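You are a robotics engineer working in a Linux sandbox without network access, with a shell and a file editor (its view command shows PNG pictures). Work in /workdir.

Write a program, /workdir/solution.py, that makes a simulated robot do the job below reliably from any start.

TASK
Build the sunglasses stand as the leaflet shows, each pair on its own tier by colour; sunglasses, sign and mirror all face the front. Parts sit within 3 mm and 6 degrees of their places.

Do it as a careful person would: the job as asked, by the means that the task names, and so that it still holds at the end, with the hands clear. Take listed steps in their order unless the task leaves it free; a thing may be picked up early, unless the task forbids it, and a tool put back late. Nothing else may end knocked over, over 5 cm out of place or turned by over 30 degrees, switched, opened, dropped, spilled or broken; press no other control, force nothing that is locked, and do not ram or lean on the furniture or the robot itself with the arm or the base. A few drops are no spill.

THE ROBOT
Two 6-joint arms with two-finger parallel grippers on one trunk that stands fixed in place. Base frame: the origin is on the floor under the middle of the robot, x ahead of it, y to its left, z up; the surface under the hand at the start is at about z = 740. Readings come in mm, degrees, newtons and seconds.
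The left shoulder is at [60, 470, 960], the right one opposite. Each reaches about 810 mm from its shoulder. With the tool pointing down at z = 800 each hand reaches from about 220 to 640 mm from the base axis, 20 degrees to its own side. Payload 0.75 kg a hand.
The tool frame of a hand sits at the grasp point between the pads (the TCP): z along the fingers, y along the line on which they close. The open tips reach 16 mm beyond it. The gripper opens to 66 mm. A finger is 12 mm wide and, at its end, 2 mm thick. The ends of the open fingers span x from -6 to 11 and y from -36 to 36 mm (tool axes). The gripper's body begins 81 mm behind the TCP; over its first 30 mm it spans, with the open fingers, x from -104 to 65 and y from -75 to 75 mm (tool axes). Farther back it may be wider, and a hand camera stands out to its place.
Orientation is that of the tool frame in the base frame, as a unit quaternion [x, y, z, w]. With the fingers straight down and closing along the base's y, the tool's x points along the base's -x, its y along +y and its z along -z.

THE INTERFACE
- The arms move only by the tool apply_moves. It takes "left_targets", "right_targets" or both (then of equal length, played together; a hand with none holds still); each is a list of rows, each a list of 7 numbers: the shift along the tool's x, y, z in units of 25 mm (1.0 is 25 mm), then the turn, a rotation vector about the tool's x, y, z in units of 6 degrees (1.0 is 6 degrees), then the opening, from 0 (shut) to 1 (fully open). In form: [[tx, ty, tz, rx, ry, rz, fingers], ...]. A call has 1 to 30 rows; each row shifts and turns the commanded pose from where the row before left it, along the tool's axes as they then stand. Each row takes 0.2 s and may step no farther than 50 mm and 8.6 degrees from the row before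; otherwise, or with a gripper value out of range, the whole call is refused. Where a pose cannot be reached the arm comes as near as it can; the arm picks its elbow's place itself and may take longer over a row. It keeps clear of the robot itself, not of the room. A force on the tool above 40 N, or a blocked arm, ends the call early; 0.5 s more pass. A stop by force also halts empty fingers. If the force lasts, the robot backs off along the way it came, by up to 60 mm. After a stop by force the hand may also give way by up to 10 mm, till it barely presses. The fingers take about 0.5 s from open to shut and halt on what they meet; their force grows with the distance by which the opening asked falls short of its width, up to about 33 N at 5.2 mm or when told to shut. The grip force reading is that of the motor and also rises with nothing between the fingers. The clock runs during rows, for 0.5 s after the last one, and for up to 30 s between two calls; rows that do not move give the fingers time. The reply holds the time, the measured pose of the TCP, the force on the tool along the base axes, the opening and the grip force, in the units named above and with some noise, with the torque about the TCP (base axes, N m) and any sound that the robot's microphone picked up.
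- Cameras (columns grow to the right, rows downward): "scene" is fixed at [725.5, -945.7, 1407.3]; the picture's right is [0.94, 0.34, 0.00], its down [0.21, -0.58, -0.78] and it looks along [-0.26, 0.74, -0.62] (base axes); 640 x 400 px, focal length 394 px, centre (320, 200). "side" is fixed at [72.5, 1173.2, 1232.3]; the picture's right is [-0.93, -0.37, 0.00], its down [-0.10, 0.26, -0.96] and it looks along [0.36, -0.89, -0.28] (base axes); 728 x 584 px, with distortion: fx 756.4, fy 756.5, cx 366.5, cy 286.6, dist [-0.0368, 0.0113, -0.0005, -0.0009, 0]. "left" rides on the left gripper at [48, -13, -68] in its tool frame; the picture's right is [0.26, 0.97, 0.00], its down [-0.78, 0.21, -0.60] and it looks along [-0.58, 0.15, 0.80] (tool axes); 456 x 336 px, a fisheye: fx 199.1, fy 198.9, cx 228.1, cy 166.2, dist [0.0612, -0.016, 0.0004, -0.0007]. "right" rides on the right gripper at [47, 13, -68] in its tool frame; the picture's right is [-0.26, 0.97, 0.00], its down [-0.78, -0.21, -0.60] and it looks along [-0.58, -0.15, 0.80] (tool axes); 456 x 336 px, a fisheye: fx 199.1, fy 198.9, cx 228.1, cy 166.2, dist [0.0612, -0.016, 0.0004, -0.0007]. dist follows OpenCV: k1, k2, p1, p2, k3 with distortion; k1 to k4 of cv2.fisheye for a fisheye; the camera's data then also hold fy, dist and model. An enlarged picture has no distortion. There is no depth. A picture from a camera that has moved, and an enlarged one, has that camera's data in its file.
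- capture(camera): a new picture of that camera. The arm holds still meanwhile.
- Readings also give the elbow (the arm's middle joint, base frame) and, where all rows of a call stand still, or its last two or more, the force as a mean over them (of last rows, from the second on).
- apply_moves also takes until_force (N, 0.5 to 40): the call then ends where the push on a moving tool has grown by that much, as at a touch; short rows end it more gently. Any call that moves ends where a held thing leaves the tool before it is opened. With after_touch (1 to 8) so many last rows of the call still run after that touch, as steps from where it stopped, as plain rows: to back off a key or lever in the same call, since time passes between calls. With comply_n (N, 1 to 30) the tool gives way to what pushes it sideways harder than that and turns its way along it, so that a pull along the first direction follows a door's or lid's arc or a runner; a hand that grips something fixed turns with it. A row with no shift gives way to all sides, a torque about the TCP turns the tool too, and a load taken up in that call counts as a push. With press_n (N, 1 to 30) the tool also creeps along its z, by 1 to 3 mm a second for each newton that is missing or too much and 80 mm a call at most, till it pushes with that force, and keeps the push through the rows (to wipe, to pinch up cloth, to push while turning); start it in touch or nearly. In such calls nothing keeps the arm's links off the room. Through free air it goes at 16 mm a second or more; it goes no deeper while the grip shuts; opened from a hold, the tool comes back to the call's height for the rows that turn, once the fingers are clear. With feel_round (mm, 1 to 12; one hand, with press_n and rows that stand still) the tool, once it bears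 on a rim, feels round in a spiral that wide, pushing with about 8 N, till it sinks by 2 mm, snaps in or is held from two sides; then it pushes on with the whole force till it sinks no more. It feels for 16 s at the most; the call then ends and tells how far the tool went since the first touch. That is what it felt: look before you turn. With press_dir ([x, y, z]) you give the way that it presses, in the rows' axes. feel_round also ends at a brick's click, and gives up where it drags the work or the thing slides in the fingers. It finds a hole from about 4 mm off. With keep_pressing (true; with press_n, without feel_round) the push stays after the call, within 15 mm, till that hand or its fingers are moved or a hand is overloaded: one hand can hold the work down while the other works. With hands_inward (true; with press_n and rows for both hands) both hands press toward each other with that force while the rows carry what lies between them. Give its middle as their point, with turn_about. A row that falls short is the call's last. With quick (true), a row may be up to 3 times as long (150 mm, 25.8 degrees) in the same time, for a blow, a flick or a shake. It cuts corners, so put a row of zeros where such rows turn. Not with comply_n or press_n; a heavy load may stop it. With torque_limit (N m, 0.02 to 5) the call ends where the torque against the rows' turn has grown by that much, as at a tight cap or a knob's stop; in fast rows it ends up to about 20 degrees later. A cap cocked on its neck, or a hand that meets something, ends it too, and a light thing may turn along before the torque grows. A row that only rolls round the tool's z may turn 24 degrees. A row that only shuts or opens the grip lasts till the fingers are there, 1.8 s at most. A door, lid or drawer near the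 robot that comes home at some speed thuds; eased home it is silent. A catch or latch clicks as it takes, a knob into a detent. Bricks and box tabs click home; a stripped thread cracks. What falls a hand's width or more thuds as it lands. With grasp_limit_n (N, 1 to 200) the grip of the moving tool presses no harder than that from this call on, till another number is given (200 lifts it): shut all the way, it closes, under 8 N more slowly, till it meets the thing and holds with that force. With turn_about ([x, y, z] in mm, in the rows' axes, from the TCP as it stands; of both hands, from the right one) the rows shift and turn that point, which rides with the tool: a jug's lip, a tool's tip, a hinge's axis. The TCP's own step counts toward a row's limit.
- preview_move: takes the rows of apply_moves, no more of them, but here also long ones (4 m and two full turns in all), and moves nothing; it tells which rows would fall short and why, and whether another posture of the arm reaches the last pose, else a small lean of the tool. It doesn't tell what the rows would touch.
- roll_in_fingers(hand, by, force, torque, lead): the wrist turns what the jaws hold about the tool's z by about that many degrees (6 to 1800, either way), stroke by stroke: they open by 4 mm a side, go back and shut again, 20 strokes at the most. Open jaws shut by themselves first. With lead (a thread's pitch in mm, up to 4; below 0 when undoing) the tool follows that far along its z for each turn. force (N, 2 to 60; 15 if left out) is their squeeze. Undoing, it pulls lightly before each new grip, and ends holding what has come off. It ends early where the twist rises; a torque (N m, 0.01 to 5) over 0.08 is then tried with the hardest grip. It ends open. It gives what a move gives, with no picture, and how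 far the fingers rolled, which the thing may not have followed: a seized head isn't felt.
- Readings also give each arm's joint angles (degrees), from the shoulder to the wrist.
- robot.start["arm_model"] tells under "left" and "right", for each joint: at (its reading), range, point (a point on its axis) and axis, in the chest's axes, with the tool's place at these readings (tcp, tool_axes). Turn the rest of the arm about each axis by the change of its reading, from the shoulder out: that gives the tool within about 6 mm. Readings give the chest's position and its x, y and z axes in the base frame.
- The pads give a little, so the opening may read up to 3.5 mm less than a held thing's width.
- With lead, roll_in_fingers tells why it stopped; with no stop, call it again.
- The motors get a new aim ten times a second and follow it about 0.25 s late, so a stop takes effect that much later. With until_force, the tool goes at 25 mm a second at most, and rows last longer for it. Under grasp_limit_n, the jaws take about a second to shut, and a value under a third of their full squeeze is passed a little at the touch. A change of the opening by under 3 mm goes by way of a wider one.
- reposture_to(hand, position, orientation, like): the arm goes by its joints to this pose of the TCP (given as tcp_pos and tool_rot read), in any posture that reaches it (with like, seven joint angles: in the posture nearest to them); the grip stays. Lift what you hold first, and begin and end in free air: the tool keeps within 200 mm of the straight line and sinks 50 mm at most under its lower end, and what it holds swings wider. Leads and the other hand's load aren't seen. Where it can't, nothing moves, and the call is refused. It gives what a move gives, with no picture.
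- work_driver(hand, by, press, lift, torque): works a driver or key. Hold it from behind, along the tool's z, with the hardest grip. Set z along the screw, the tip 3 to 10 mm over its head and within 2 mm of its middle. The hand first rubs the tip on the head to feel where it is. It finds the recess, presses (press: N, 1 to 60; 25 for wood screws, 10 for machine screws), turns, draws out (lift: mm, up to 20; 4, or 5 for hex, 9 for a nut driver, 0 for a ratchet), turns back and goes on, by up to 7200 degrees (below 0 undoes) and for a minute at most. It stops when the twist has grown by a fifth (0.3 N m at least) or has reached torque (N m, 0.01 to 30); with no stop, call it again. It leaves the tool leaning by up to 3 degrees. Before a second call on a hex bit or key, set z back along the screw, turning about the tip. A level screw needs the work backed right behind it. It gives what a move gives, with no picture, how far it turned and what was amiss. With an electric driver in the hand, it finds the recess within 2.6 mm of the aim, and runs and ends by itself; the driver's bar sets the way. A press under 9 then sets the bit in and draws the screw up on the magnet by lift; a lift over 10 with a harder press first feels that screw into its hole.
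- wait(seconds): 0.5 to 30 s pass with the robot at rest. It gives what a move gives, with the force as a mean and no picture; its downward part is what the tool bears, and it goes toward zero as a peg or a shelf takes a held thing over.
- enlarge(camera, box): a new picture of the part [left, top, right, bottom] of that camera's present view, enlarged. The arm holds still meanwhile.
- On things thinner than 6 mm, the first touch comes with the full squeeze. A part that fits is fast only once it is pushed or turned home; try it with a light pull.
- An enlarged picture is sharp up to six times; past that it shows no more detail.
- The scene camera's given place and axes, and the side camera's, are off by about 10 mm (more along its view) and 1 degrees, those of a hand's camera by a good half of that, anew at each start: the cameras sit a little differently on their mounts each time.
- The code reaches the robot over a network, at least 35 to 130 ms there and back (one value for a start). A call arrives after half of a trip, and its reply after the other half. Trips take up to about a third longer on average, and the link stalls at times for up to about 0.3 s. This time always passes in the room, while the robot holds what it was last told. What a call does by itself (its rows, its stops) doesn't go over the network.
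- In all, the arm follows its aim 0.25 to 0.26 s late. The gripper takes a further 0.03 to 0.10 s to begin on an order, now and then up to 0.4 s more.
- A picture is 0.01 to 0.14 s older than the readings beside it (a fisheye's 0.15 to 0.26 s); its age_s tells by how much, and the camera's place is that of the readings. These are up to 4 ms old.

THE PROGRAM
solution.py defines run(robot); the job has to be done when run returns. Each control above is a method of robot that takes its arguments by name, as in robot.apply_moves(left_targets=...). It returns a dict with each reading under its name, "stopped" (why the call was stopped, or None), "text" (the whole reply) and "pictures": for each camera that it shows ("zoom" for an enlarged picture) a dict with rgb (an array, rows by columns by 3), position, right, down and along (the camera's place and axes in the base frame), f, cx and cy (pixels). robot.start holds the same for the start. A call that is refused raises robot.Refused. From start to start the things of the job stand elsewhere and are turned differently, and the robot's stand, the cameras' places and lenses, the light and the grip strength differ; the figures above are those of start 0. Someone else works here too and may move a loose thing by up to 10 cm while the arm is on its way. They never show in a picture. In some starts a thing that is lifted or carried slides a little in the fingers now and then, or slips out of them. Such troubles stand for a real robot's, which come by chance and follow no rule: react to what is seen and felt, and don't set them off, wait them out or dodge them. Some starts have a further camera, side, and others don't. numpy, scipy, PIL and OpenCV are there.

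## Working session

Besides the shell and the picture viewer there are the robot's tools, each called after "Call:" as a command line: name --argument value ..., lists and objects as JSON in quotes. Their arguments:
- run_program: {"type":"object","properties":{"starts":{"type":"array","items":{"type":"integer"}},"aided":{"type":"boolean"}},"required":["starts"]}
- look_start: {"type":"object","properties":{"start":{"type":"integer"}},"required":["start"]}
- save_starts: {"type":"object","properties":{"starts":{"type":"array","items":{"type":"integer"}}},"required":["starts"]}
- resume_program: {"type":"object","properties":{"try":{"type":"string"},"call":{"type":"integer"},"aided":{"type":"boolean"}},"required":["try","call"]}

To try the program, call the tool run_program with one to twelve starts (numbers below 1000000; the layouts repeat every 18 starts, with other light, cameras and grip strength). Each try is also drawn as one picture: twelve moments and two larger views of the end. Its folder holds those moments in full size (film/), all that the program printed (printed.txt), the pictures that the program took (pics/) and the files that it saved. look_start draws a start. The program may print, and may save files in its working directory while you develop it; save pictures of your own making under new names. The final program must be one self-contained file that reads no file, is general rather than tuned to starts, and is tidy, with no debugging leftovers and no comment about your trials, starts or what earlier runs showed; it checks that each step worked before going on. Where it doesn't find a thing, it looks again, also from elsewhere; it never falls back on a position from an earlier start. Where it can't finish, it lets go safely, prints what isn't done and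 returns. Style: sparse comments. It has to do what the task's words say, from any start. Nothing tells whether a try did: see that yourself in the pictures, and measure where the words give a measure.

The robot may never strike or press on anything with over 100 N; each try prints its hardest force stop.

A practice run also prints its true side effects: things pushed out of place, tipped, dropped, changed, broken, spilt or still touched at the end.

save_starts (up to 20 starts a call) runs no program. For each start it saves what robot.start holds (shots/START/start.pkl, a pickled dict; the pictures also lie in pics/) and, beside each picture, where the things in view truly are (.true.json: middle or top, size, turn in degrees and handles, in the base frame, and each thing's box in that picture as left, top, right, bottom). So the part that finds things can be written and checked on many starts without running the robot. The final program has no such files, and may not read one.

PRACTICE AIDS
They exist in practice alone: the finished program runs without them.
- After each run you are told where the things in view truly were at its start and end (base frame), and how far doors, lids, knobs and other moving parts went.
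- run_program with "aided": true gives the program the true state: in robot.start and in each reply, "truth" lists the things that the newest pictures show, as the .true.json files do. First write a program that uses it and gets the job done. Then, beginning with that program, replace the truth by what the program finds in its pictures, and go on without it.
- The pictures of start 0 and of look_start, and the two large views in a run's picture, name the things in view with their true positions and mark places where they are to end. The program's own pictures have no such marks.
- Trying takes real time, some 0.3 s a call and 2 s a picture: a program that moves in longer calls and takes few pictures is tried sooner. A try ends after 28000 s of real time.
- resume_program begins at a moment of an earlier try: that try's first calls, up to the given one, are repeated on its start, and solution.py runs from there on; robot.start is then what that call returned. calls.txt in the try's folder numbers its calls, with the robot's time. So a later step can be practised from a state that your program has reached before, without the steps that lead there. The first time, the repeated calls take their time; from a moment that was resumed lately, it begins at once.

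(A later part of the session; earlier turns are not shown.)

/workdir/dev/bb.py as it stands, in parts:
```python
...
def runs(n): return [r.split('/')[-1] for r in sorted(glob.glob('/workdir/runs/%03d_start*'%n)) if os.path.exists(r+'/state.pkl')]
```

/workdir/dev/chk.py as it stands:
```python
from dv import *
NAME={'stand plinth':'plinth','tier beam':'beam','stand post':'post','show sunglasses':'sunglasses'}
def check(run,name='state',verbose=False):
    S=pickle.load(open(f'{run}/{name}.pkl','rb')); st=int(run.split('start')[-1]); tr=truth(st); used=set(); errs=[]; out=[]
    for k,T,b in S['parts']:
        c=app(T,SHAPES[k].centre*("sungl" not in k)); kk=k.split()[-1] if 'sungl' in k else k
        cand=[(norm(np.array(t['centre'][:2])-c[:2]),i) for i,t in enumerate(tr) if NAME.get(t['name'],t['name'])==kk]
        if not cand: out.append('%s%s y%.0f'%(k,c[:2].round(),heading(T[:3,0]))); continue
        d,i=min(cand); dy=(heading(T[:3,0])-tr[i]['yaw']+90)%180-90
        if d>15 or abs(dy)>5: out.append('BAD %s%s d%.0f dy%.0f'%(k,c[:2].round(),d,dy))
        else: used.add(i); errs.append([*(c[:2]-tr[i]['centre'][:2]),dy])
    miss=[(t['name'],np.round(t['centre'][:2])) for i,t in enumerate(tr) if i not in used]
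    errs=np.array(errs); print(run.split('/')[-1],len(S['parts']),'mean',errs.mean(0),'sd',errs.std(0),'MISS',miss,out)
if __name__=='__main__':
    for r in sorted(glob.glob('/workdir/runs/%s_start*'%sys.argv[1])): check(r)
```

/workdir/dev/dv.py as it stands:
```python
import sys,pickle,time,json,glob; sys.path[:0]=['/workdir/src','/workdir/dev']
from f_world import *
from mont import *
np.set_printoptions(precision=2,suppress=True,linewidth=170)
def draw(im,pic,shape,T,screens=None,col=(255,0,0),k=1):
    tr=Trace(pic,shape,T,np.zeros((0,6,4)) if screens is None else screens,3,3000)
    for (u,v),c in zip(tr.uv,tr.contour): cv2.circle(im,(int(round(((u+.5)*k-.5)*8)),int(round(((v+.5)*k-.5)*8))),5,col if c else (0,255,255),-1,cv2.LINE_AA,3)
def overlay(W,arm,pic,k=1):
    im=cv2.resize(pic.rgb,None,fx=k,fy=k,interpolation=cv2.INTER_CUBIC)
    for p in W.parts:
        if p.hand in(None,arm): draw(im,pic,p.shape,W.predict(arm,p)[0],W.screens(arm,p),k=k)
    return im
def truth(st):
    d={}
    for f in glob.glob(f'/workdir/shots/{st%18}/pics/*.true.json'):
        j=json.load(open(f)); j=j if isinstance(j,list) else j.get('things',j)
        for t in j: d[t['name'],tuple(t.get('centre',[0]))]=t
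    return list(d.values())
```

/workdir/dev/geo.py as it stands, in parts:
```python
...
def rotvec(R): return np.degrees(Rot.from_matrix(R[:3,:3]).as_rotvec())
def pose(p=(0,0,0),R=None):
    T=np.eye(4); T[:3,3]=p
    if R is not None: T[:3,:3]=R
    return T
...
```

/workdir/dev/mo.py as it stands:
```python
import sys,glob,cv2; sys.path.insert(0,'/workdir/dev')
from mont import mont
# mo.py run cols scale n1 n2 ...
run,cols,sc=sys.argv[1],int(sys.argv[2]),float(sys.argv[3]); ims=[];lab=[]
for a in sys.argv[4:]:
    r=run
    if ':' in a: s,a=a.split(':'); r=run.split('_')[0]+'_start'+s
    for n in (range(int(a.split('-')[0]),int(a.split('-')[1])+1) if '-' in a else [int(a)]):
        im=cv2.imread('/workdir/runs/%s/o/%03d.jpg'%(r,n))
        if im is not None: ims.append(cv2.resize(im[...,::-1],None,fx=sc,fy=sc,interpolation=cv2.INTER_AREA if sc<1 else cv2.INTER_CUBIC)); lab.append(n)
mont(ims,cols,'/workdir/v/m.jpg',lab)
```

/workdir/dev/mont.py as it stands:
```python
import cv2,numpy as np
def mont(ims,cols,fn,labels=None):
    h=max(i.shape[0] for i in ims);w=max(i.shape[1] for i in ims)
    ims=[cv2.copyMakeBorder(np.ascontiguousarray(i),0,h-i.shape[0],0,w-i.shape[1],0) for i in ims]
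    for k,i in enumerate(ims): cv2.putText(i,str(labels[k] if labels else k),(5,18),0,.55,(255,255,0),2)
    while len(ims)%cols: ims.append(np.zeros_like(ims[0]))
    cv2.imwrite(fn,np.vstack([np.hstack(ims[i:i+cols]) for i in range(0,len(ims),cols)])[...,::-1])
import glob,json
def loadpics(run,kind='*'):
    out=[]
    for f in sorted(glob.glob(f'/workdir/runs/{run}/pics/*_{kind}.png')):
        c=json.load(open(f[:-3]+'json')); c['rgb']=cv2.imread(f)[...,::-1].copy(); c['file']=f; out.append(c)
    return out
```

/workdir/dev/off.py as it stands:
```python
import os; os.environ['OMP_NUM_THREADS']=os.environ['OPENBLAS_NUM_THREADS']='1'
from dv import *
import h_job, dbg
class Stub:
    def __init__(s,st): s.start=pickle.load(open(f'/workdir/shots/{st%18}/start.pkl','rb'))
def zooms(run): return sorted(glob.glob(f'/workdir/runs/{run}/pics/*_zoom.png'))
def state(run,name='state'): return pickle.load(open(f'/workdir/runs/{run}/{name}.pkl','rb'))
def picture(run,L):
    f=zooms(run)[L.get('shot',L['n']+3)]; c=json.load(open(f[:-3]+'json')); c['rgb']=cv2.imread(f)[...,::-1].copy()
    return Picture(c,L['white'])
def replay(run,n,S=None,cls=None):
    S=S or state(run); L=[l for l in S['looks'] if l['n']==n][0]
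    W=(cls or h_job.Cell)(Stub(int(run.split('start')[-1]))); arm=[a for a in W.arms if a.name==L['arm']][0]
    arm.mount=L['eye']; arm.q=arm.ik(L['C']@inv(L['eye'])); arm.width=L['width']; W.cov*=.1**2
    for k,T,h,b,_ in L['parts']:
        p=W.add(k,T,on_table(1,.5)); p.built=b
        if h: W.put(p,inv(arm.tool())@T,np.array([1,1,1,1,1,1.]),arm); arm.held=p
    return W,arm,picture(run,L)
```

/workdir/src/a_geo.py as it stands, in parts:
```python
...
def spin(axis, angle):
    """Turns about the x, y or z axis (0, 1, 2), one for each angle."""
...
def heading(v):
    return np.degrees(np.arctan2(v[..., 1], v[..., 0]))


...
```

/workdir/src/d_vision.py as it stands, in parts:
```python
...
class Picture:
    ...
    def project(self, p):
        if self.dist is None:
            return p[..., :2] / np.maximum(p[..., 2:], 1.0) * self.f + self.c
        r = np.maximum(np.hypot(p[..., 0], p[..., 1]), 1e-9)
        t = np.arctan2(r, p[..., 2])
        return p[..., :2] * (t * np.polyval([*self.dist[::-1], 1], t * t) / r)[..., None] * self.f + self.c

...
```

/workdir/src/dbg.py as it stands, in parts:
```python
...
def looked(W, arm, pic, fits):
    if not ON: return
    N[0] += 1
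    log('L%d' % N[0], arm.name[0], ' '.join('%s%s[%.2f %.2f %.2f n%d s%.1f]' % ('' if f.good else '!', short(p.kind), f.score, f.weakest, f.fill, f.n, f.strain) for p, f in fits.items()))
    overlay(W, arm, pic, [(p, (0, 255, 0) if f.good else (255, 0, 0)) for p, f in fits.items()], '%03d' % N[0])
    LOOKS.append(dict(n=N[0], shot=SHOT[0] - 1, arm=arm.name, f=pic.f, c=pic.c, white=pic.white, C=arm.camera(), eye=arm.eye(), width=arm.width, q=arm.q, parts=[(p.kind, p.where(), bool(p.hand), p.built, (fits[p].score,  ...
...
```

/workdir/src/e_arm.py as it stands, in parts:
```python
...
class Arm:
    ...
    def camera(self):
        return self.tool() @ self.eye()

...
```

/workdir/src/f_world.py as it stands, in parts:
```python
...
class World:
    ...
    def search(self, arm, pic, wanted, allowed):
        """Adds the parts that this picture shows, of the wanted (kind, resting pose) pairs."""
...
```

Call:
run_program --starts '[20,21,22,23,24,25,26,27]'

```text
start 20: the program ran to its end; ended at 54 s after 41 calls; force stops 0; side effects: none; picture: runs/009_start20/film.png
truly, at the start (base frame, mm): stand plinth middle [575.0, 31.0, 777.0], turned -87.0 degrees; tier beam middle [355.0, -136.0, 752.0], turned -88.0 degrees; grooved bar middle [422.0, -77.0, 747.0], turned 8.0 degrees; temple bar middle [424.0, -443.0, 748.0], turned 143.0 degrees; show sunglasses middle [351.0, 404.0, 762.0], turned -92.0 degrees; stand post middle [343.0, -11.0, 786.0], turned -112.0 degrees; tier beam middle [458.0, -213.0, 752.0], turned -88.0 degrees; grooved bar middle [681.0, -124.0, 747.0], turned 33.0 degrees; temple bar middle [549.0, -373.0, 748.0], turned -99.0 degrees; show sunglasses middle [377.0, 244.0, 761.0], turned -110.0 degrees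; stand post middle [576.0, -183.0, 786.0], turned 165.0 degrees; tier beam middle [345.0, -270.0, 752.0], turned -86.0 degrees; grooved bar middle [710.0, -245.0, 747.0], turned -112.0 degrees; temple bar middle [715.0, -427.0, 748.0], turned -38.0 degrees; show sunglasses middle [521.0, 191.0, 763.0], turned -65.0 degrees; stand post middle [516.0, -126.0, 786.0], turned 3.0 degrees
truly, at the end (base frame, mm): stand plinth middle [575.0, 31.0, 777.0], turned -87.0 degrees; tier beam middle [355.0, -136.0, 752.0], turned -88.0 degrees; grooved bar middle [422.0, -77.0, 747.0], turned 8.0 degrees; temple bar middle [424.0, -443.0, 748.0], turned 143.0 degrees; show sunglasses middle [351.0, 404.0, 762.0], turned -92.0 degrees; stand post middle [343.0, -11.0, 786.0], turned -112.0 degrees; tier beam middle [458.0, -213.0, 752.0], turned -88.0 degrees; grooved bar middle [681.0, -124.0, 747.0], turned 33.0 degrees; temple bar middle [549.0, -373.0, 748.0], turned -99.0 degrees; show sunglasses middle [377.0, 244.0, 761.0], turned -110.0 degrees; stand post middle [576.0, -183.0, 786.0], turned 165.0 degrees; tier beam middle [345.0, -270.0, 752.0], turned -86.0 degrees; grooved bar middle [710.0, -245.0, 747.0], turned -112.0 degrees; temple bar middle [715.0, -427.0, 748.0], turned -38.0 degrees; show sunglasses middle [521.0, 191.0, 763.0], turned -65.0 degrees; stand post middle [516.0, -126.0, 786.0], turned 3.0 degrees

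start 21: the program ran to its end; ended at 57 s after 41 calls; force stops 0; side effects: none; picture: runs/009_start21/film.png
truly, at the start (base frame, mm): stand plinth middle [459.0, -16.0, 777.0], turned 180.0 degrees; tier beam middle [396.0, -148.0, 752.0], turned -82.0 degrees; grooved bar middle [627.0, -51.0, 747.0], turned 169.0 degrees; temple bar middle [500.0, -380.0, 748.0], turned -90.0 degrees; show sunglasses middle [379.0, 393.0, 762.0], turned -109.0 degrees; stand post middle [358.0, -73.0, 786.0], turned 174.0 degrees; tier beam middle [351.0, -257.0, 752.0], turned -102.0 degrees; grooved bar middle [611.0, -187.0, 747.0], turned -175.0 degrees; temple bar middle [557.0, -356.0, 748.0], turned -81.0 degrees; show sunglasses middle [286.0, 226.0, 761.0], turned -98.0 degrees; stand post middle [331.0, 33.0, 786.0], turned -171.0 degrees; tier beam middle [378.0, -433.0, 752.0], turned -46.0 degrees; grooved bar middle [679.0, -264.0, 747.0], turned 18.0 degrees; temple bar middle [712.0, -412.0, 748.0], turned -64.0 degrees; show sunglasses middle [444.0, 180.0, 763.0], turned -107.0 degrees; stand post middle [285.0, -65.0, 786.0], turned 30.0 degrees
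truly, at the end (base frame, mm): stand plinth middle [459.0, -16.0, 777.0], turned 180.0 degrees; tier beam middle [396.0, -148.0, 752.0], turned -82.0 degrees; grooved bar middle [627.0, -51.0, 747.0], turned 169.0 degrees; temple bar middle [500.0, -380.0, 748.0], turned -90.0 degrees; show sunglasses middle [379.0, 393.0, 762.0], turned -109.0 degrees; stand post middle [358.0, -73.0, 786.0], turned 174.0 degrees; tier beam middle [351.0, -257.0, 752.0], turned -102.0 degrees; grooved bar middle [611.0, -187.0, 747.0], turned -175.0 degrees; temple bar middle [557.0, -356.0, 748.0], turned -81.0 degrees; show sunglasses middle [286.0, 226.0, 761.0], turned -98.0 degrees; stand post middle [331.0, 33.0, 786.0], turned -171.0 degrees; tier beam middle [378.0, -433.0, 752.0], turned -46.0 degrees; grooved bar middle [679.0, -264.0, 747.0], turned 18.0 degrees; temple bar middle [712.0, -412.0, 748.0], turned -64.0 degrees; show sunglasses middle [444.0, 180.0, 763.0], turned -107.0 degrees; stand post middle [285.0, -65.0, 786.0], turned 30.0 degrees

start 22: the program ran to its end; ended at 115 s after 89 calls; force stops 0; side effects: none; picture: runs/009_start22/film.png
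truly, at the start (base frame, mm): stand plinth middle [375.0, -9.0, 777.0], turned 8.0 degrees; tier beam middle [387.0, -160.0, 752.0], turned -88.0 degrees; grooved bar middle [640.0, -299.0, 747.0], turned -172.0 degrees; temple bar middle [478.0, -367.0, 748.0], turned -96.0 degrees; show sunglasses middle [334.0, 369.0, 762.0], turned -70.0 degrees; stand post middle [643.0, -19.0, 786.0], turned -37.0 degrees; tier beam middle [361.0, -215.0, 752.0], turned -92.0 degrees; grooved bar middle [562.0, -137.0, 747.0], turned -100.0 degrees; temple bar middle [539.0, -361.0, 748.0], turned -93.0 degrees; show sunglasses middle [263.0, 210.0, 761.0], turned -91.0 degrees; stand post middle [499.0, -14.0, 786.0], turned 167.0 degrees; tier beam middle [357.0, -282.0, 752.0], turned -105.0 degrees; grooved bar middle [678.0, -448.0, 747.0], turned -144.0 degrees; temple bar middle [668.0, -163.0, 748.0], turned 75.0 degrees; show sunglasses middle [442.0, 168.0, 763.0], turned -62.0 degrees; stand post middle [302.0, -363.0, 786.0], turned -68.0 degrees
truly, at the end (base frame, mm): stand plinth middle [375.0, -9.0, 777.0], turned 8.0 degrees; tier beam middle [387.0, -160.0, 752.0], turned -88.0 degrees; grooved bar middle [640.0, -299.0, 747.0], turned -172.0 degrees; temple bar middle [478.0, -367.0, 748.0], turned -96.0 degrees; show sunglasses middle [334.0, 369.0, 762.0], turned -70.0 degrees; stand post middle [643.0, -19.0, 786.0], turned -37.0 degrees; tier beam middle [361.0, -215.0, 752.0], turned -92.0 degrees; grooved bar middle [562.0, -137.0, 747.0], turned -100.0 degrees; temple bar middle [539.0, -361.0, 748.0], turned -93.0 degrees; show sunglasses middle [263.0, 210.0, 761.0], turned -91.0 degrees; stand post middle [499.0, -14.0, 786.0], turned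 167.0 degrees; tier beam middle [357.0, -282.0, 752.0], turned -105.0 degrees; grooved bar middle [678.0, -448.0, 747.0], turned -144.0 degrees; temple bar middle [668.0, -163.0, 748.0], turned 75.0 degrees; show sunglasses middle [442.0, 168.0, 763.0], turned -62.0 degrees; stand post middle [302.0, -363.0, 786.0], turned -68.0 degrees

start 23: the program ran to its end; ended at 57 s after 41 calls; force stops 0; side effects: none; picture: runs/009_start23/film.png
truly, at the start (base frame, mm): stand plinth middle [452.0, -144.0, 777.0], turned -87.0 degrees; tier beam middle [361.0, -264.0, 752.0], turned -91.0 degrees; grooved bar middle [406.0, -506.0, 747.0], turned 164.0 degrees; temple bar middle [498.0, -359.0, 748.0], turned 81.0 degrees; show sunglasses middle [301.0, 279.0, 762.0], turned -112.0 degrees; stand post middle [399.0, 79.0, 786.0], turned 148.0 degrees; tier beam middle [362.0, -313.0, 752.0], turned -90.0 degrees; grooved bar middle [630.0, -65.0, 747.0], turned -27.0 degrees; temple bar middle [700.0, -233.0, 748.0], turned 110.0 degrees; show sunglasses middle [314.0, 106.0, 761.0], turned -93.0 degrees; stand post middle [349.0, -20.0, 786.0], turned 127.0 degrees; tier beam middle [361.0, -391.0, 752.0], turned -98.0 degrees; grooved bar middle [573.0, -402.0, 747.0], turned 106.0 degrees; temple bar middle [756.0, -525.0, 748.0], turned -71.0 degrees; show sunglasses middle [548.0, 73.0, 763.0], turned -110.0 degrees; stand post middle [292.0, -211.0, 786.0], turned 94.0 degrees
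truly, at the end (base frame, mm): stand plinth middle [452.0, -144.0, 777.0], turned -87.0 degrees; tier beam middle [361.0, -264.0, 752.0], turned -91.0 degrees; grooved bar middle [406.0, -506.0, 747.0], turned 164.0 degrees; temple bar middle [498.0, -359.0, 748.0], turned 81.0 degrees; show sunglasses middle [301.0, 279.0, 762.0], turned -112.0 degrees; stand post middle [399.0, 79.0, 786.0], turned 148.0 degrees; tier beam middle [362.0, -313.0, 752.0], turned -90.0 degrees; grooved bar middle [630.0, -65.0, 747.0], turned -27.0 degrees; temple bar middle [700.0, -233.0, 748.0], turned 110.0 degrees; show sunglasses middle [314.0, 106.0, 761.0], turned -93.0 degrees; stand post middle [349.0, -20.0, 786.0], turned 127.0 degrees; tier beam middle [361.0, -391.0, 752.0], turned -98.0 degrees; grooved bar middle [573.0, -402.0, 747.0], turned 106.0 degrees; temple bar middle [756.0, -525.0, 748.0], turned -71.0 degrees; show sunglasses middle [548.0, 73.0, 763.0], turned -110.0 degrees; stand post middle [292.0, -211.0, 786.0], turned 94.0 degrees

start 24: the program ran to its end; ended at 59 s after 41 calls; force stops 0; side effects: none; picture: runs/009_start24/film.png
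truly, at the start (base frame, mm): stand plinth middle [466.0, -90.0, 777.0], turned -1.0 degrees; tier beam middle [411.0, -246.0, 752.0], turned -91.0 degrees; grooved bar middle [582.0, -186.0, 747.0], turned -89.0 degrees; temple bar middle [715.0, -421.0, 748.0], turned 10.0 degrees; show sunglasses middle [346.0, 261.0, 762.0], turned -113.0 degrees; stand post middle [605.0, 79.0, 786.0], turned -52.0 degrees; tier beam middle [726.0, -235.0, 752.0], turned 1.0 degrees; grooved bar middle [491.0, -472.0, 747.0], turned 106.0 degrees; temple bar middle [581.0, -475.0, 748.0], turned -82.0 degrees; show sunglasses middle [368.0, 54.0, 761.0], turned -80.0 degrees; stand post middle [334.0, -66.0, 786.0], turned -79.0 degrees; tier beam middle [349.0, -471.0, 752.0], turned -176.0 degrees; grooved bar middle [644.0, -300.0, 747.0], turned -96.0 degrees; temple bar middle [703.0, -526.0, 748.0], turned 26.0 degrees; show sunglasses middle [505.0, 133.0, 763.0], turned -124.0 degrees; stand post middle [325.0, -186.0, 786.0], turned 43.0 degrees
truly, at the end (base frame, mm): stand plinth middle [466.0, -90.0, 777.0], turned -1.0 degrees; tier beam middle [411.0, -246.0, 752.0], turned -91.0 degrees; grooved bar middle [582.0, -186.0, 747.0], turned -89.0 degrees; temple bar middle [715.0, -421.0, 748.0], turned 10.0 degrees; show sunglasses middle [346.0, 261.0, 762.0], turned -113.0 degrees; stand post middle [605.0, 79.0, 786.0], turned -52.0 degrees; tier beam middle [726.0, -235.0, 752.0], turned 1.0 degrees; grooved bar middle [491.0, -472.0, 747.0], turned 106.0 degrees; temple bar middle [581.0, -475.0, 748.0], turned -82.0 degrees; show sunglasses middle [368.0, 54.0, 761.0], turned -80.0 degrees; stand post middle [334.0, -66.0, 786.0], turned -79.0 degrees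; tier beam middle [349.0, -471.0, 752.0], turned -176.0 degrees; grooved bar middle [644.0, -300.0, 747.0], turned -96.0 degrees; temple bar middle [703.0, -526.0, 748.0], turned 26.0 degrees; show sunglasses middle [505.0, 133.0, 763.0], turned -124.0 degrees; stand post middle [325.0, -186.0, 786.0], turned 43.0 degrees

start 25: the program ran to its end; ended at 57 s after 41 calls; force stops 0; side effects: none; picture: runs/009_start25/film.png
truly, at the start (base frame, mm): stand plinth middle [631.0, -99.0, 777.0], turned 0.0 degrees; tier beam middle [372.0, -220.0, 752.0], turned 117.0 degrees; grooved bar middle [505.0, -247.0, 747.0], turned -95.0 degrees; temple bar middle [474.0, -511.0, 748.0], turned -86.0 degrees; show sunglasses middle [316.0, 268.0, 762.0], turned -91.0 degrees; stand post middle [386.0, -18.0, 786.0], turned -110.0 degrees; tier beam middle [373.0, -322.0, 752.0], turned -91.0 degrees; grooved bar middle [680.0, -246.0, 747.0], turned 167.0 degrees; temple bar middle [545.0, -482.0, 748.0], turned -84.0 degrees; show sunglasses middle [290.0, 37.0, 761.0], turned -95.0 degrees; stand post middle [315.0, -115.0, 786.0], turned -159.0 degrees; tier beam middle [371.0, -382.0, 752.0], turned -100.0 degrees; grooved bar middle [732.0, -401.0, 747.0], turned 123.0 degrees; temple bar middle [593.0, -470.0, 748.0], turned -90.0 degrees; show sunglasses middle [441.0, 94.0, 763.0], turned -78.0 degrees; stand post middle [518.0, -110.0, 786.0], turned -57.0 degrees
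truly, at the end (base frame, mm): stand plinth middle [631.0, -99.0, 777.0], turned 0.0 degrees; tier beam middle [372.0, -220.0, 752.0], turned 117.0 degrees; grooved bar middle [505.0, -247.0, 747.0], turned -95.0 degrees; temple bar middle [474.0, -511.0, 748.0], turned -86.0 degrees; show sunglasses middle [316.0, 268.0, 762.0], turned -91.0 degrees; stand post middle [386.0, -18.0, 786.0], turned -110.0 degrees; tier beam middle [373.0, -322.0, 752.0], turned -91.0 degrees; grooved bar middle [680.0, -246.0, 747.0], turned 167.0 degrees; temple bar middle [545.0, -482.0, 748.0], turned -84.0 degrees; show sunglasses middle [290.0, 37.0, 761.0], turned -95.0 degrees; stand post middle [315.0, -115.0, 786.0], turned -159.0 degrees; tier beam middle [371.0, -382.0, 752.0], turned -100.0 degrees; grooved bar middle [732.0, -401.0, 747.0], turned 123.0 degrees; temple bar middle [593.0, -470.0, 748.0], turned -90.0 degrees; show sunglasses middle [441.0, 94.0, 763.0], turned -78.0 degrees; stand post middle [518.0, -110.0, 786.0], turned -57.0 degrees

start 26: the program ran to its end; ended at 137 s after 97 calls; force stops 0; side effects: none; picture: runs/009_start26/film.png
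truly, at the start (base frame, mm): stand plinth middle [494.0, -95.0, 777.0], turned -176.0 degrees; tier beam middle [362.0, -255.0, 752.0], turned -90.0 degrees; grooved bar middle [319.0, -543.0, 747.0], turned 175.0 degrees; temple bar middle [453.0, -523.0, 748.0], turned 86.0 degrees; show sunglasses middle [334.0, 280.0, 762.0], turned -87.0 degrees; stand post middle [525.0, 82.0, 786.0], turned 18.0 degrees; tier beam middle [343.0, -309.0, 752.0], turned 92.0 degrees; grooved bar middle [339.0, -169.0, 747.0], turned -8.0 degrees; temple bar middle [551.0, -475.0, 748.0], turned -120.0 degrees; show sunglasses middle [290.0, 56.0, 761.0], turned -80.0 degrees; stand post middle [356.0, 51.0, 786.0], turned -37.0 degrees; tier beam middle [367.0, -373.0, 752.0], turned -84.0 degrees; grooved bar middle [648.0, -117.0, 747.0], turned 142.0 degrees; temple bar middle [719.0, -310.0, 748.0], turned 79.0 degrees; show sunglasses middle [482.0, 100.0, 763.0], turned -86.0 degrees; stand post middle [315.0, -448.0, 786.0], turned -160.0 degrees
truly, at the end (base frame, mm): stand plinth middle [494.0, -95.0, 777.0], turned -176.0 degrees; tier beam middle [362.0, -255.0, 752.0], turned -90.0 degrees; grooved bar middle [319.0, -543.0, 747.0], turned 175.0 degrees; temple bar middle [453.0, -523.0, 748.0], turned 86.0 degrees; show sunglasses middle [334.0, 280.0, 762.0], turned -87.0 degrees; stand post middle [525.0, 82.0, 786.0], turned 18.0 degrees; tier beam middle [343.0, -309.0, 752.0], turned 92.0 degrees; grooved bar middle [339.0, -169.0, 747.0], turned -8.0 degrees; temple bar middle [551.0, -475.0, 748.0], turned -120.0 degrees; show sunglasses middle [290.0, 56.0, 761.0], turned -80.0 degrees; stand post middle [356.0, 51.0, 786.0], turned -37.0 degrees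; tier beam middle [367.0, -373.0, 752.0], turned -84.0 degrees; grooved bar middle [648.0, -117.0, 747.0], turned 142.0 degrees; temple bar middle [719.0, -310.0, 748.0], turned 79.0 degrees; show sunglasses middle [482.0, 100.0, 763.0], turned -86.0 degrees; stand post middle [315.0, -448.0, 786.0], turned -160.0 degrees

start 27: the program ran to its end; ended at 124 s after 89 calls; force stops 0; side effects: none; picture: runs/009_start27/film.png
truly, at the start (base frame, mm): stand plinth middle [577.0, 121.0, 777.0], turned -5.0 degrees; tier beam middle [353.0, -58.0, 752.0], turned -92.0 degrees; grooved bar middle [432.0, 80.0, 747.0], turned 1.0 degrees; temple bar middle [433.0, -279.0, 748.0], turned 123.0 degrees; show sunglasses middle [298.0, 454.0, 762.0], turned -87.0 degrees; stand post middle [404.0, 168.0, 786.0], turned -15.0 degrees; tier beam middle [366.0, -119.0, 752.0], turned -93.0 degrees; grooved bar middle [535.0, -68.0, 747.0], turned -57.0 degrees; temple bar middle [538.0, -395.0, 748.0], turned -2.0 degrees; show sunglasses middle [289.0, 288.0, 761.0], turned -101.0 degrees; stand post middle [607.0, 331.0, 786.0], turned 134.0 degrees; tier beam middle [362.0, -171.0, 752.0], turned -90.0 degrees; grooved bar middle [619.0, -71.0, 747.0], turned 90.0 degrees; temple bar middle [698.0, -133.0, 748.0], turned -114.0 degrees; show sunglasses middle [444.0, 289.0, 763.0], turned -89.0 degrees; stand post middle [318.0, 22.0, 786.0], turned -161.0 degrees
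truly, at the end (base frame, mm): stand plinth middle [577.0, 121.0, 777.0], turned -5.0 degrees; tier beam middle [353.0, -58.0, 752.0], turned -92.0 degrees; grooved bar middle [432.0, 80.0, 747.0], turned 1.0 degrees; temple bar middle [433.0, -279.0, 748.0], turned 123.0 degrees; show sunglasses middle [298.0, 454.0, 762.0], turned -87.0 degrees; stand post middle [404.0, 168.0, 786.0], turned -15.0 degrees; tier beam middle [366.0, -119.0, 752.0], turned -93.0 degrees; grooved bar middle [535.0, -68.0, 747.0], turned -57.0 degrees; temple bar middle [538.0, -395.0, 748.0], turned -2.0 degrees; show sunglasses middle [289.0, 288.0, 761.0], turned -101.0 degrees; stand post middle [607.0, 331.0, 786.0], turned 134.0 degrees; tier beam middle [362.0, -171.0, 752.0], turned -90.0 degrees; grooved bar middle [619.0, -71.0, 747.0], turned 90.0 degrees; temple bar middle [698.0, -133.0, 748.0], turned -114.0 degrees; show sunglasses middle [444.0, 289.0, 763.0], turned -89.0 degrees; stand post middle [318.0, 22.0, 786.0], turned -161.0 degrees
```

```bash
cd /workdir/dev; python chk.py 009 | cut -c1-330; for s in 22 26 27; do echo == $s; grep -n "found ." ../runs/009_start$s/log.txt | tail -3 | cut -c1-200; done; python - <<'E'
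from bb import *
ims=[]
for r in runs(9):
    S=state(r); L=S['looks'][-1]; pic=picture(r,L); T=[p[1] for p in L['parts'] if p[0]=='leaflet'][0]
    board=inv(L['C'])@T@pose((0,0,2),spin(0,-27)); src=pic.project(app(board,[[-213,0,303],[213,0,303],[213,0,0],[-213,0,0]])).astype(np.float32)
    ims.append(cv2.warpPerspective(pic.rgb,cv2.getPerspectiveTransform(src,np.float32([[5,5],[375,5],[375,270],[5,270]])),(380,275),flags=cv2.INTER_CUBIC))
mont(ims,4,'/workdir/v/m.jpg',['']*8)
E
```

```text
009_start20 21 mean [ 7.75 -3.79 -0.5 ] sd [1.7  1.99 0.22] MISS [('tier beam', array([ 458., -213.]))] ['mirror[564. 372.] y-104', 'holder[540. 378.] y-105', 'sign[516. 385.] y-105', 'leaflet[785. 182.] y-87', 'BAD beam[ 514. -216.] d56 dy-1', 'cap[ 353. -327.] y179']
009_start21 21 mean [ 1.03 -0.84 -0.16] sd [0.88 1.9  0.23] MISS [] ['mirror[540. 355.] y-69', 'holder[517. 346.] y-69', 'sign[493. 337.] y-69', 'leaflet[740. 224.] y-99', 'cap[ 426. -330.] y13']
009_start22 21 mean [ 3.62 -1.25  0.09] sd [0.66 1.36 0.29] MISS [] ['mirror[532. 351.] y10', 'holder[536. 326.] y10', 'sign[541. 302.] y10', 'cap[ 398. -354.] y5', 'leaflet[840. 377.] y-103']
009_start23 21 mean [ 3.54 -7.96 -1.04] sd [3.88 4.18 0.49] MISS [('stand plinth', array([ 452., -144.])), ('temple bar', array([ 498., -359.])), ('grooved bar', array([630., -65.])), ('temple bar', array([ 700., -233.])), ('stand post', array([349., -20.])), ('grooved bar', array([ 573., -402.])), ('temple bar', array([ 756., -
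009_start24 21 mean [12.62  0.84  0.37] sd [1.4  1.94 0.45] MISS [('temple bar', array([ 581., -475.])), ('temple bar', array([ 703., -526.]))] ['mirror[608. 284.] y-91', 'holder[583. 285.] y-91', 'sign[558. 285.] y-92', 'leaflet[836. 211.] y-91', 'cap[ 473. -362.] y165', 'BAD temple bar[ 597. -476.] d16 dy-0', 'BAD temple bar[ 
009_start25 21 mean [-0.08 -2.04 -0.37] sd [1.09 1.99 0.33] MISS [] ['mirror[654. 239.] y-126', 'holder[633. 253.] y-125', 'sign[612. 268.] y-126', 'leaflet[795. 161.] y-88', 'cap[ 354. -480.] y176']
009_start26 21 mean [ 2.12 -1.44  0.07] sd [0.76 2.05 0.28] MISS [] ['mirror[575. 266.] y-76', 'holder[550. 260.] y-76', 'sign[526. 254.] y-76', 'leaflet[737. 235.] y-94', 'cap[ 661. -512.] y-154']
009_start27 21 mean [0.24 3.3  0.52] sd [1.87 1.57 0.27] MISS [] ['mirror[552. 435.] y-92', 'holder[526. 435.] y-92', 'sign[501. 436.] y-92', 'cap[ 330. -313.] y16', 'leaflet[992. 349.] y-110']
== 22
32:  51   found gbar[ 641. -297.] 0.67
53:  68   found teal[262. 211.] 0.62
110: 114   found leaflet[771. 393.] 0.66
== 26
29:  43   found cap[ 661. -512.] 0.73
32:  46   found tbar[ 722. -313.] 0.66
119: 118   found yellow[336. 283.] 0.56
== 27
23:  40   found tbar[ 437. -279.] 0.77 tbar[ 544. -394.] 0.67
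44:  57   found pink[443. 294.] 0.61
110: 112   found leaflet[925. 373.] 0.40
```

View /workdir/v/m.jpg

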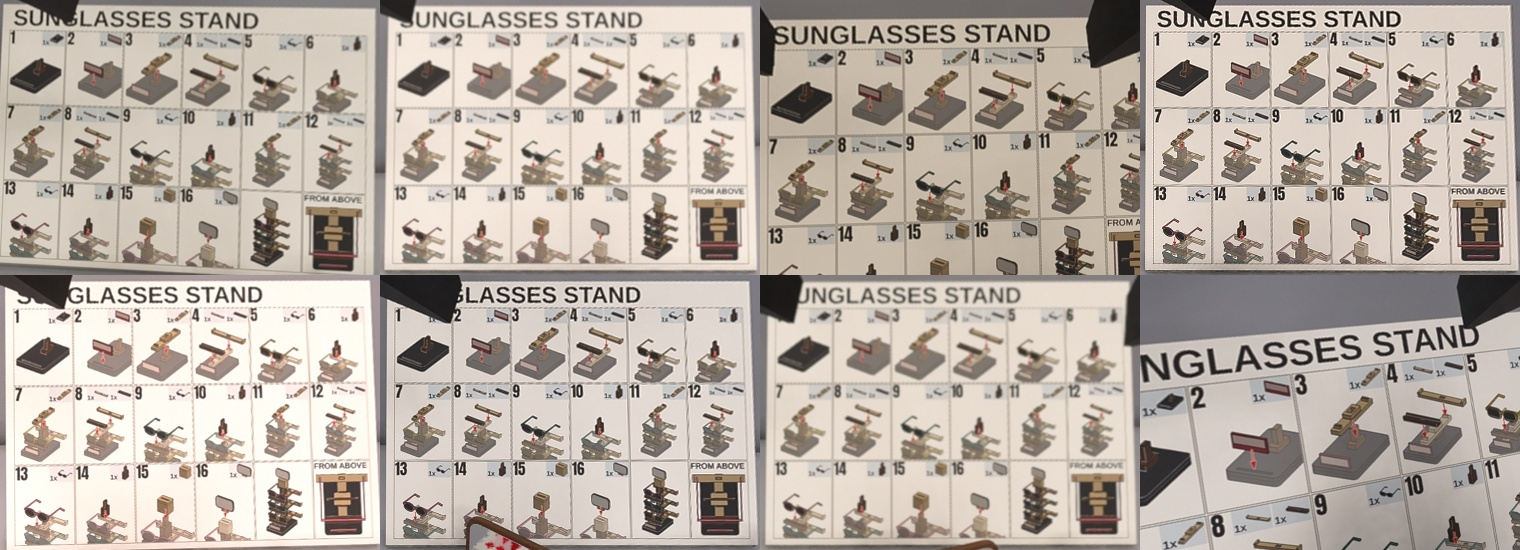

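```bash
cd /workdir/dev; python mo.py 009_start20 4 0.7 5 22:5 23:5 24:5 27:5 25:5 26:5 21:5; cp ../v/m.jpg ../v/m1.jpg; python - <<'E'
from off import *
ims=[cv2.imread(f'/workdir/shots/{s}/pics/000_scene.png')[30:300,150:560,::-1] for s in (2,4,6,9,5,7)]
mont(ims,3,'/workdir/v/m2.jpg',[2,4,6,9,5,7])
E
for s in 20 22 23 24 27; do grep -A2 "L5 " ../runs/009_start$s/log.txt | cut -c1-260; done
```

```text
  22 L5 l pink[0.64 0.62 0.63 n383 s1.5] plinth[0.68 0.62 0.95 n431 s1.3] mirror[0.62 0.56 0.91 n206 s2.2] gbar[0.64 0.48 0.84 n378 s0.5]
  23   found leaflet[716. 173.] 0.44
  23   tried gbar[ 725. -255.][0.62 0.55 0.75] gbar[ 720. -254.][0.54 0.49 0.76] gbar[ 732. -234.][0.37 0.09 0.55] gbar[ 734. -232.][0.40 0.14 0.55] gbar[ 739. -211.][0.34 0.24 0.49] gbar[ 724. -255.][0.61 0.52 0.76] leaflet[718. 173.][0.44 0.29 0.84]
  25 L5 l !sign[0.00 0.03 0.09 n83 s0.0] post[0.68 0.58 0.94 n197 s2.9] !holder[0.05 0.04 0.98 n166 s1.5] mirror[0.49 0.49 0.69 n40 s1.8]
  26   found 
  26   tried tbar[ 671. -145.][0.48 0.20 0.83] tbar[ 667. -176.][0.38 0.15 0.86] tbar[ 669. -145.][0.47 0.16 0.79] tbar[ 681. -100.][0.51 0.28 0.89] leaflet[827. 354.][0.30 0.16 0.80]
  22 L5 l mirror[0.75 0.69 0.91 n220 s1.0] pink[0.61 0.58 0.74 n445 s1.2] !holder[0.62 0.50 0.49 n13 s0.1] gbar[0.47 0.30 0.78 n378 s0.2]
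  23   found leaflet[694. 175.] 0.73
  23   tried leaflet[694. 173.][0.73 0.63 0.84]
  26 L5 l mirror[0.72 0.61 0.96 n178 s1.4] post[0.69 0.64 0.97 n234 s1.3] holder[0.47 0.48 0.89 n66 s0.2] pink[0.43 0.30 0.67 n272 s1.0] sign[0.54 0.31 0.75 n210 s0.4]
  26   found beam[ 736. -235.] 0.52 leaflet[764. 210.] 0.52
  26   tried beam[ 743. -223.][0.52 0.46 0.87] beam[ 743. -205.][0.28 0.21 0.75] beam[ 743. -235.][0.34 0.28 0.85] tbar[ 742. -224.][0.37 0.37 0.88] tbar[ 740. -240.][0.34 0.29 0.98] tbar[ 744. -267.][0.29 0.31 0.95] tbar[ 741. -267.][0.28 0.28 0.93] tbar[ 736
  29 L5 l plinth[0.64 0.58 0.95 n500 s1.3] post[0.67 0.60 0.99 n232 s0.3] gbar[0.64 0.59 0.87 n424 s0.4] tbar[0.60 0.51 0.82 n339 s0.7]
  29   found 
  29   tried leaflet[855. 268.][0.30 0.13 0.81]
```

View /workdir/v/m1.jpg

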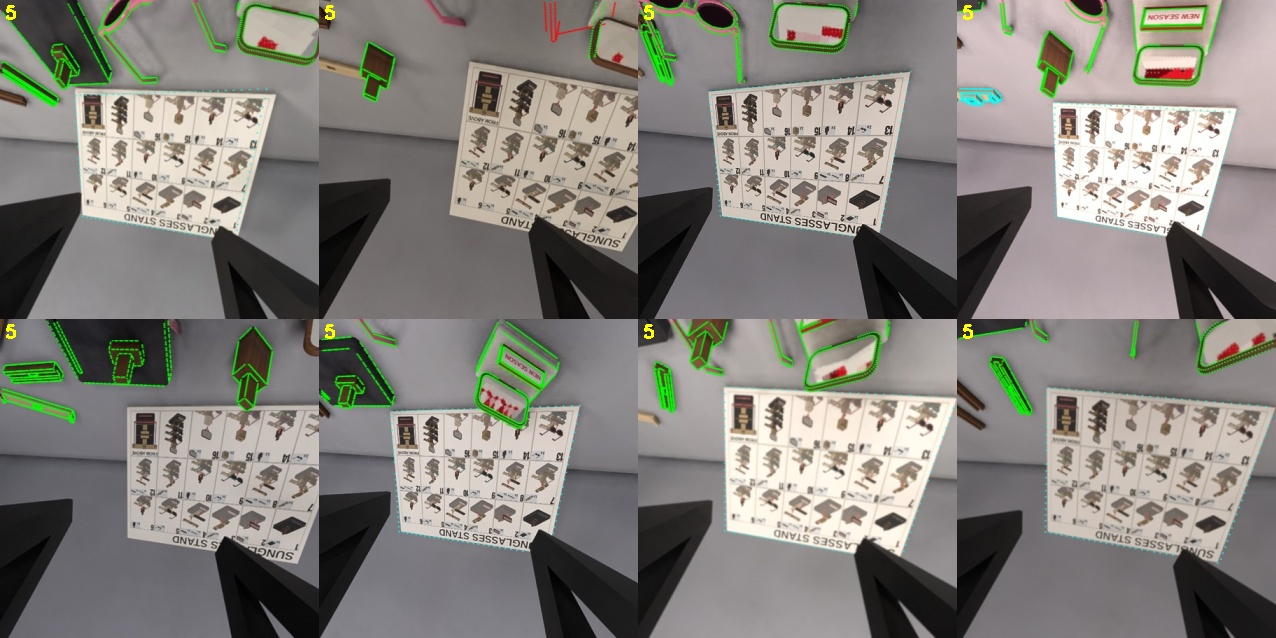

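View /workdir/v/m2.jpg

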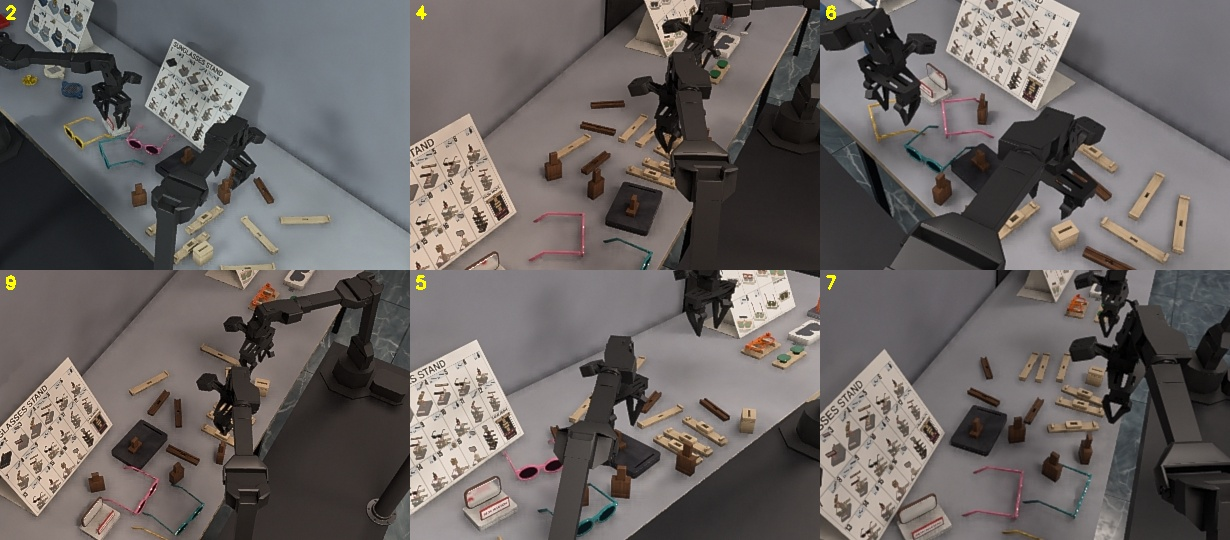

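```bash
cd /workdir/dev; cat > w4.py <<'E'
from bb import *
for r,n in [(r,5) for r in runs(9) if r[-2:] not in('22','27')]+[(r,14) for r in runs(8)]:
    W,arm,pic=replay(r,n); W.parts=[p for p in W.parts if p.kind!='leaflet']
    f=W.search(arm,pic,[('leaflet',np.eye(4))],lambda xy:np.ones(len(xy),bool))
    if not f: print(r,'none'); continue
    W,arm,pic=replay(r,n); T=f[0].T; p=W.add('leaflet',T,np.array([25,25,15,4,4,3.])); fit=W.fit(arm,pic,p); A=arm.camera()@fit.T
    print(r,T[:3,3],A[:3,3],rotvec(spin(2,-heading(A[:3,0]))@A[:3,:3]),'%.2f %.2f'%(fit.score,fit.weakest))
E
python w4.py; grep -n "beam" ../runs/009_start20/log.txt | grep -v tried | cut -c1-250; grep -n "mirror" ../runs/009_start22/log.txt | head -4 | cut -c1-300
```

```text
009_start20 [708.01 189.25 740.  ] [707.63 193.07 742.23] [-2.15  0.2   0.  ] 0.77 0.64
009_start21 none
009_start23 [694.89 172.73 740.  ] [688.97 172.1  743.39] [-2.42  0.14  0.  ] 0.81 0.69
009_start24 [769.31 213.16 739.99] [759.18 213.83 738.56] [-3.12  0.45  0.01] 0.77 0.63
009_start25 [865.99  80.69 739.98] [857.12  83.7  721.79] [-3.07 -0.1  -0.  ] 0.53 0.44
009_start26 none
008_start0 [700.07 231.1  739.99] [680.34 229.23 741.37] [-2.24  0.1   0.  ] 0.77 0.64
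008_start1 [724.51 164.04 739.99] [719.96 164.99 734.95] [-0.59 -0.61 -0.  ] 0.61 0.47
17:  28   found post[ 525. -132.] 0.66 post[ 585. -190.] 0.60 gbar[ 722. -255.] 0.62 beam[ 515. -219.] 0.36
19:  31 L7 r gbar[0.63 0.53 0.97 n372 s1.2] post[0.71 0.54 0.98 n153 s1.0] post[0.81 0.57 0.93 n64 s0.1] !beam[0.25 0.22 0.79 n437 s3.4] !post[0.84 0.50 0.75 n15 s0.0] plinth[0.62 0.48 0.99 n349 s1.6] !gbar[0.00 0.00 0.00 n0 s0.0]
20:  32   found beam[ 352. -276.] 0.64 beam[ 363. -141.] 0.64
22:  35 L8 r beam[0.63 0.50 0.98 n457 s1.7] beam[0.60 0.50 0.95 n43 s0.5] !beam[0.26 0.25 0.79 n430 s2.7] post[0.66 0.60 0.96 n131 s0.5]
31:  42 L11 r tbar[0.61 0.54 0.98 n340 s1.5] !beam[0.19 0.13 0.76 n426 s2.0] post[0.61 0.44 0.98 n94 s0.8] tbar[0.77 0.67 0.88 n317 s0.8] beam[0.48 0.28 0.98 n143 s1.2] post[0.74 0.52 0.98 n52 s0.4] gbar[0.67 0.59 0.89 n427 s1.4]
37:  45 L13 r gbar[0.68 0.57 0.89 n427 s0.6] tbar[0.66 0.60 0.97 n372 s1.4] tbar[0.69 0.52 0.98 n197 s0.7] post[0.64 0.48 0.97 n140 s0.5] gbar[0.65 0.63 0.94 n425 s0.9] !beam[0.00 0.05 0.07 n90 s0.0]
2:  10   found yellow[307. 360.] 0.60 mirror[552. 348.] 0.35
3:  10   tried mirror[557. 364.][0.32 0.33 0.76] mirror[576. 366.][0.35 0.36 0.90] mirror[603. 373.][0.35 0.36 0.90] yellow[336. 381.][0.60 0.45 0.66] teal[257. 219.][0.46 0.08 0.64] pink[440. 176.][0.66 0.63 0.56] pink[442. 174.][0.42 0.03 0.34]
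10:  22 L4 l !holder[0.04 0.03 0.93 n193 s0.7] !mirror[0.02 0.04 0.25 n74 s0.3] !sign[0.00 0.03 0.08 n124 s0.0] !pink[0.71 0.52 0.75 n134 s5.8]
13:  25 L5 l !sign[0.00 0.03 0.09 n83 s0.0] post[0.68 0.58 0.94 n197 s2.9] !holder[0.05 0.04 0.98 n166 s1.5] mirror[0.49 0.49 0.69 n40 s1.8]
```

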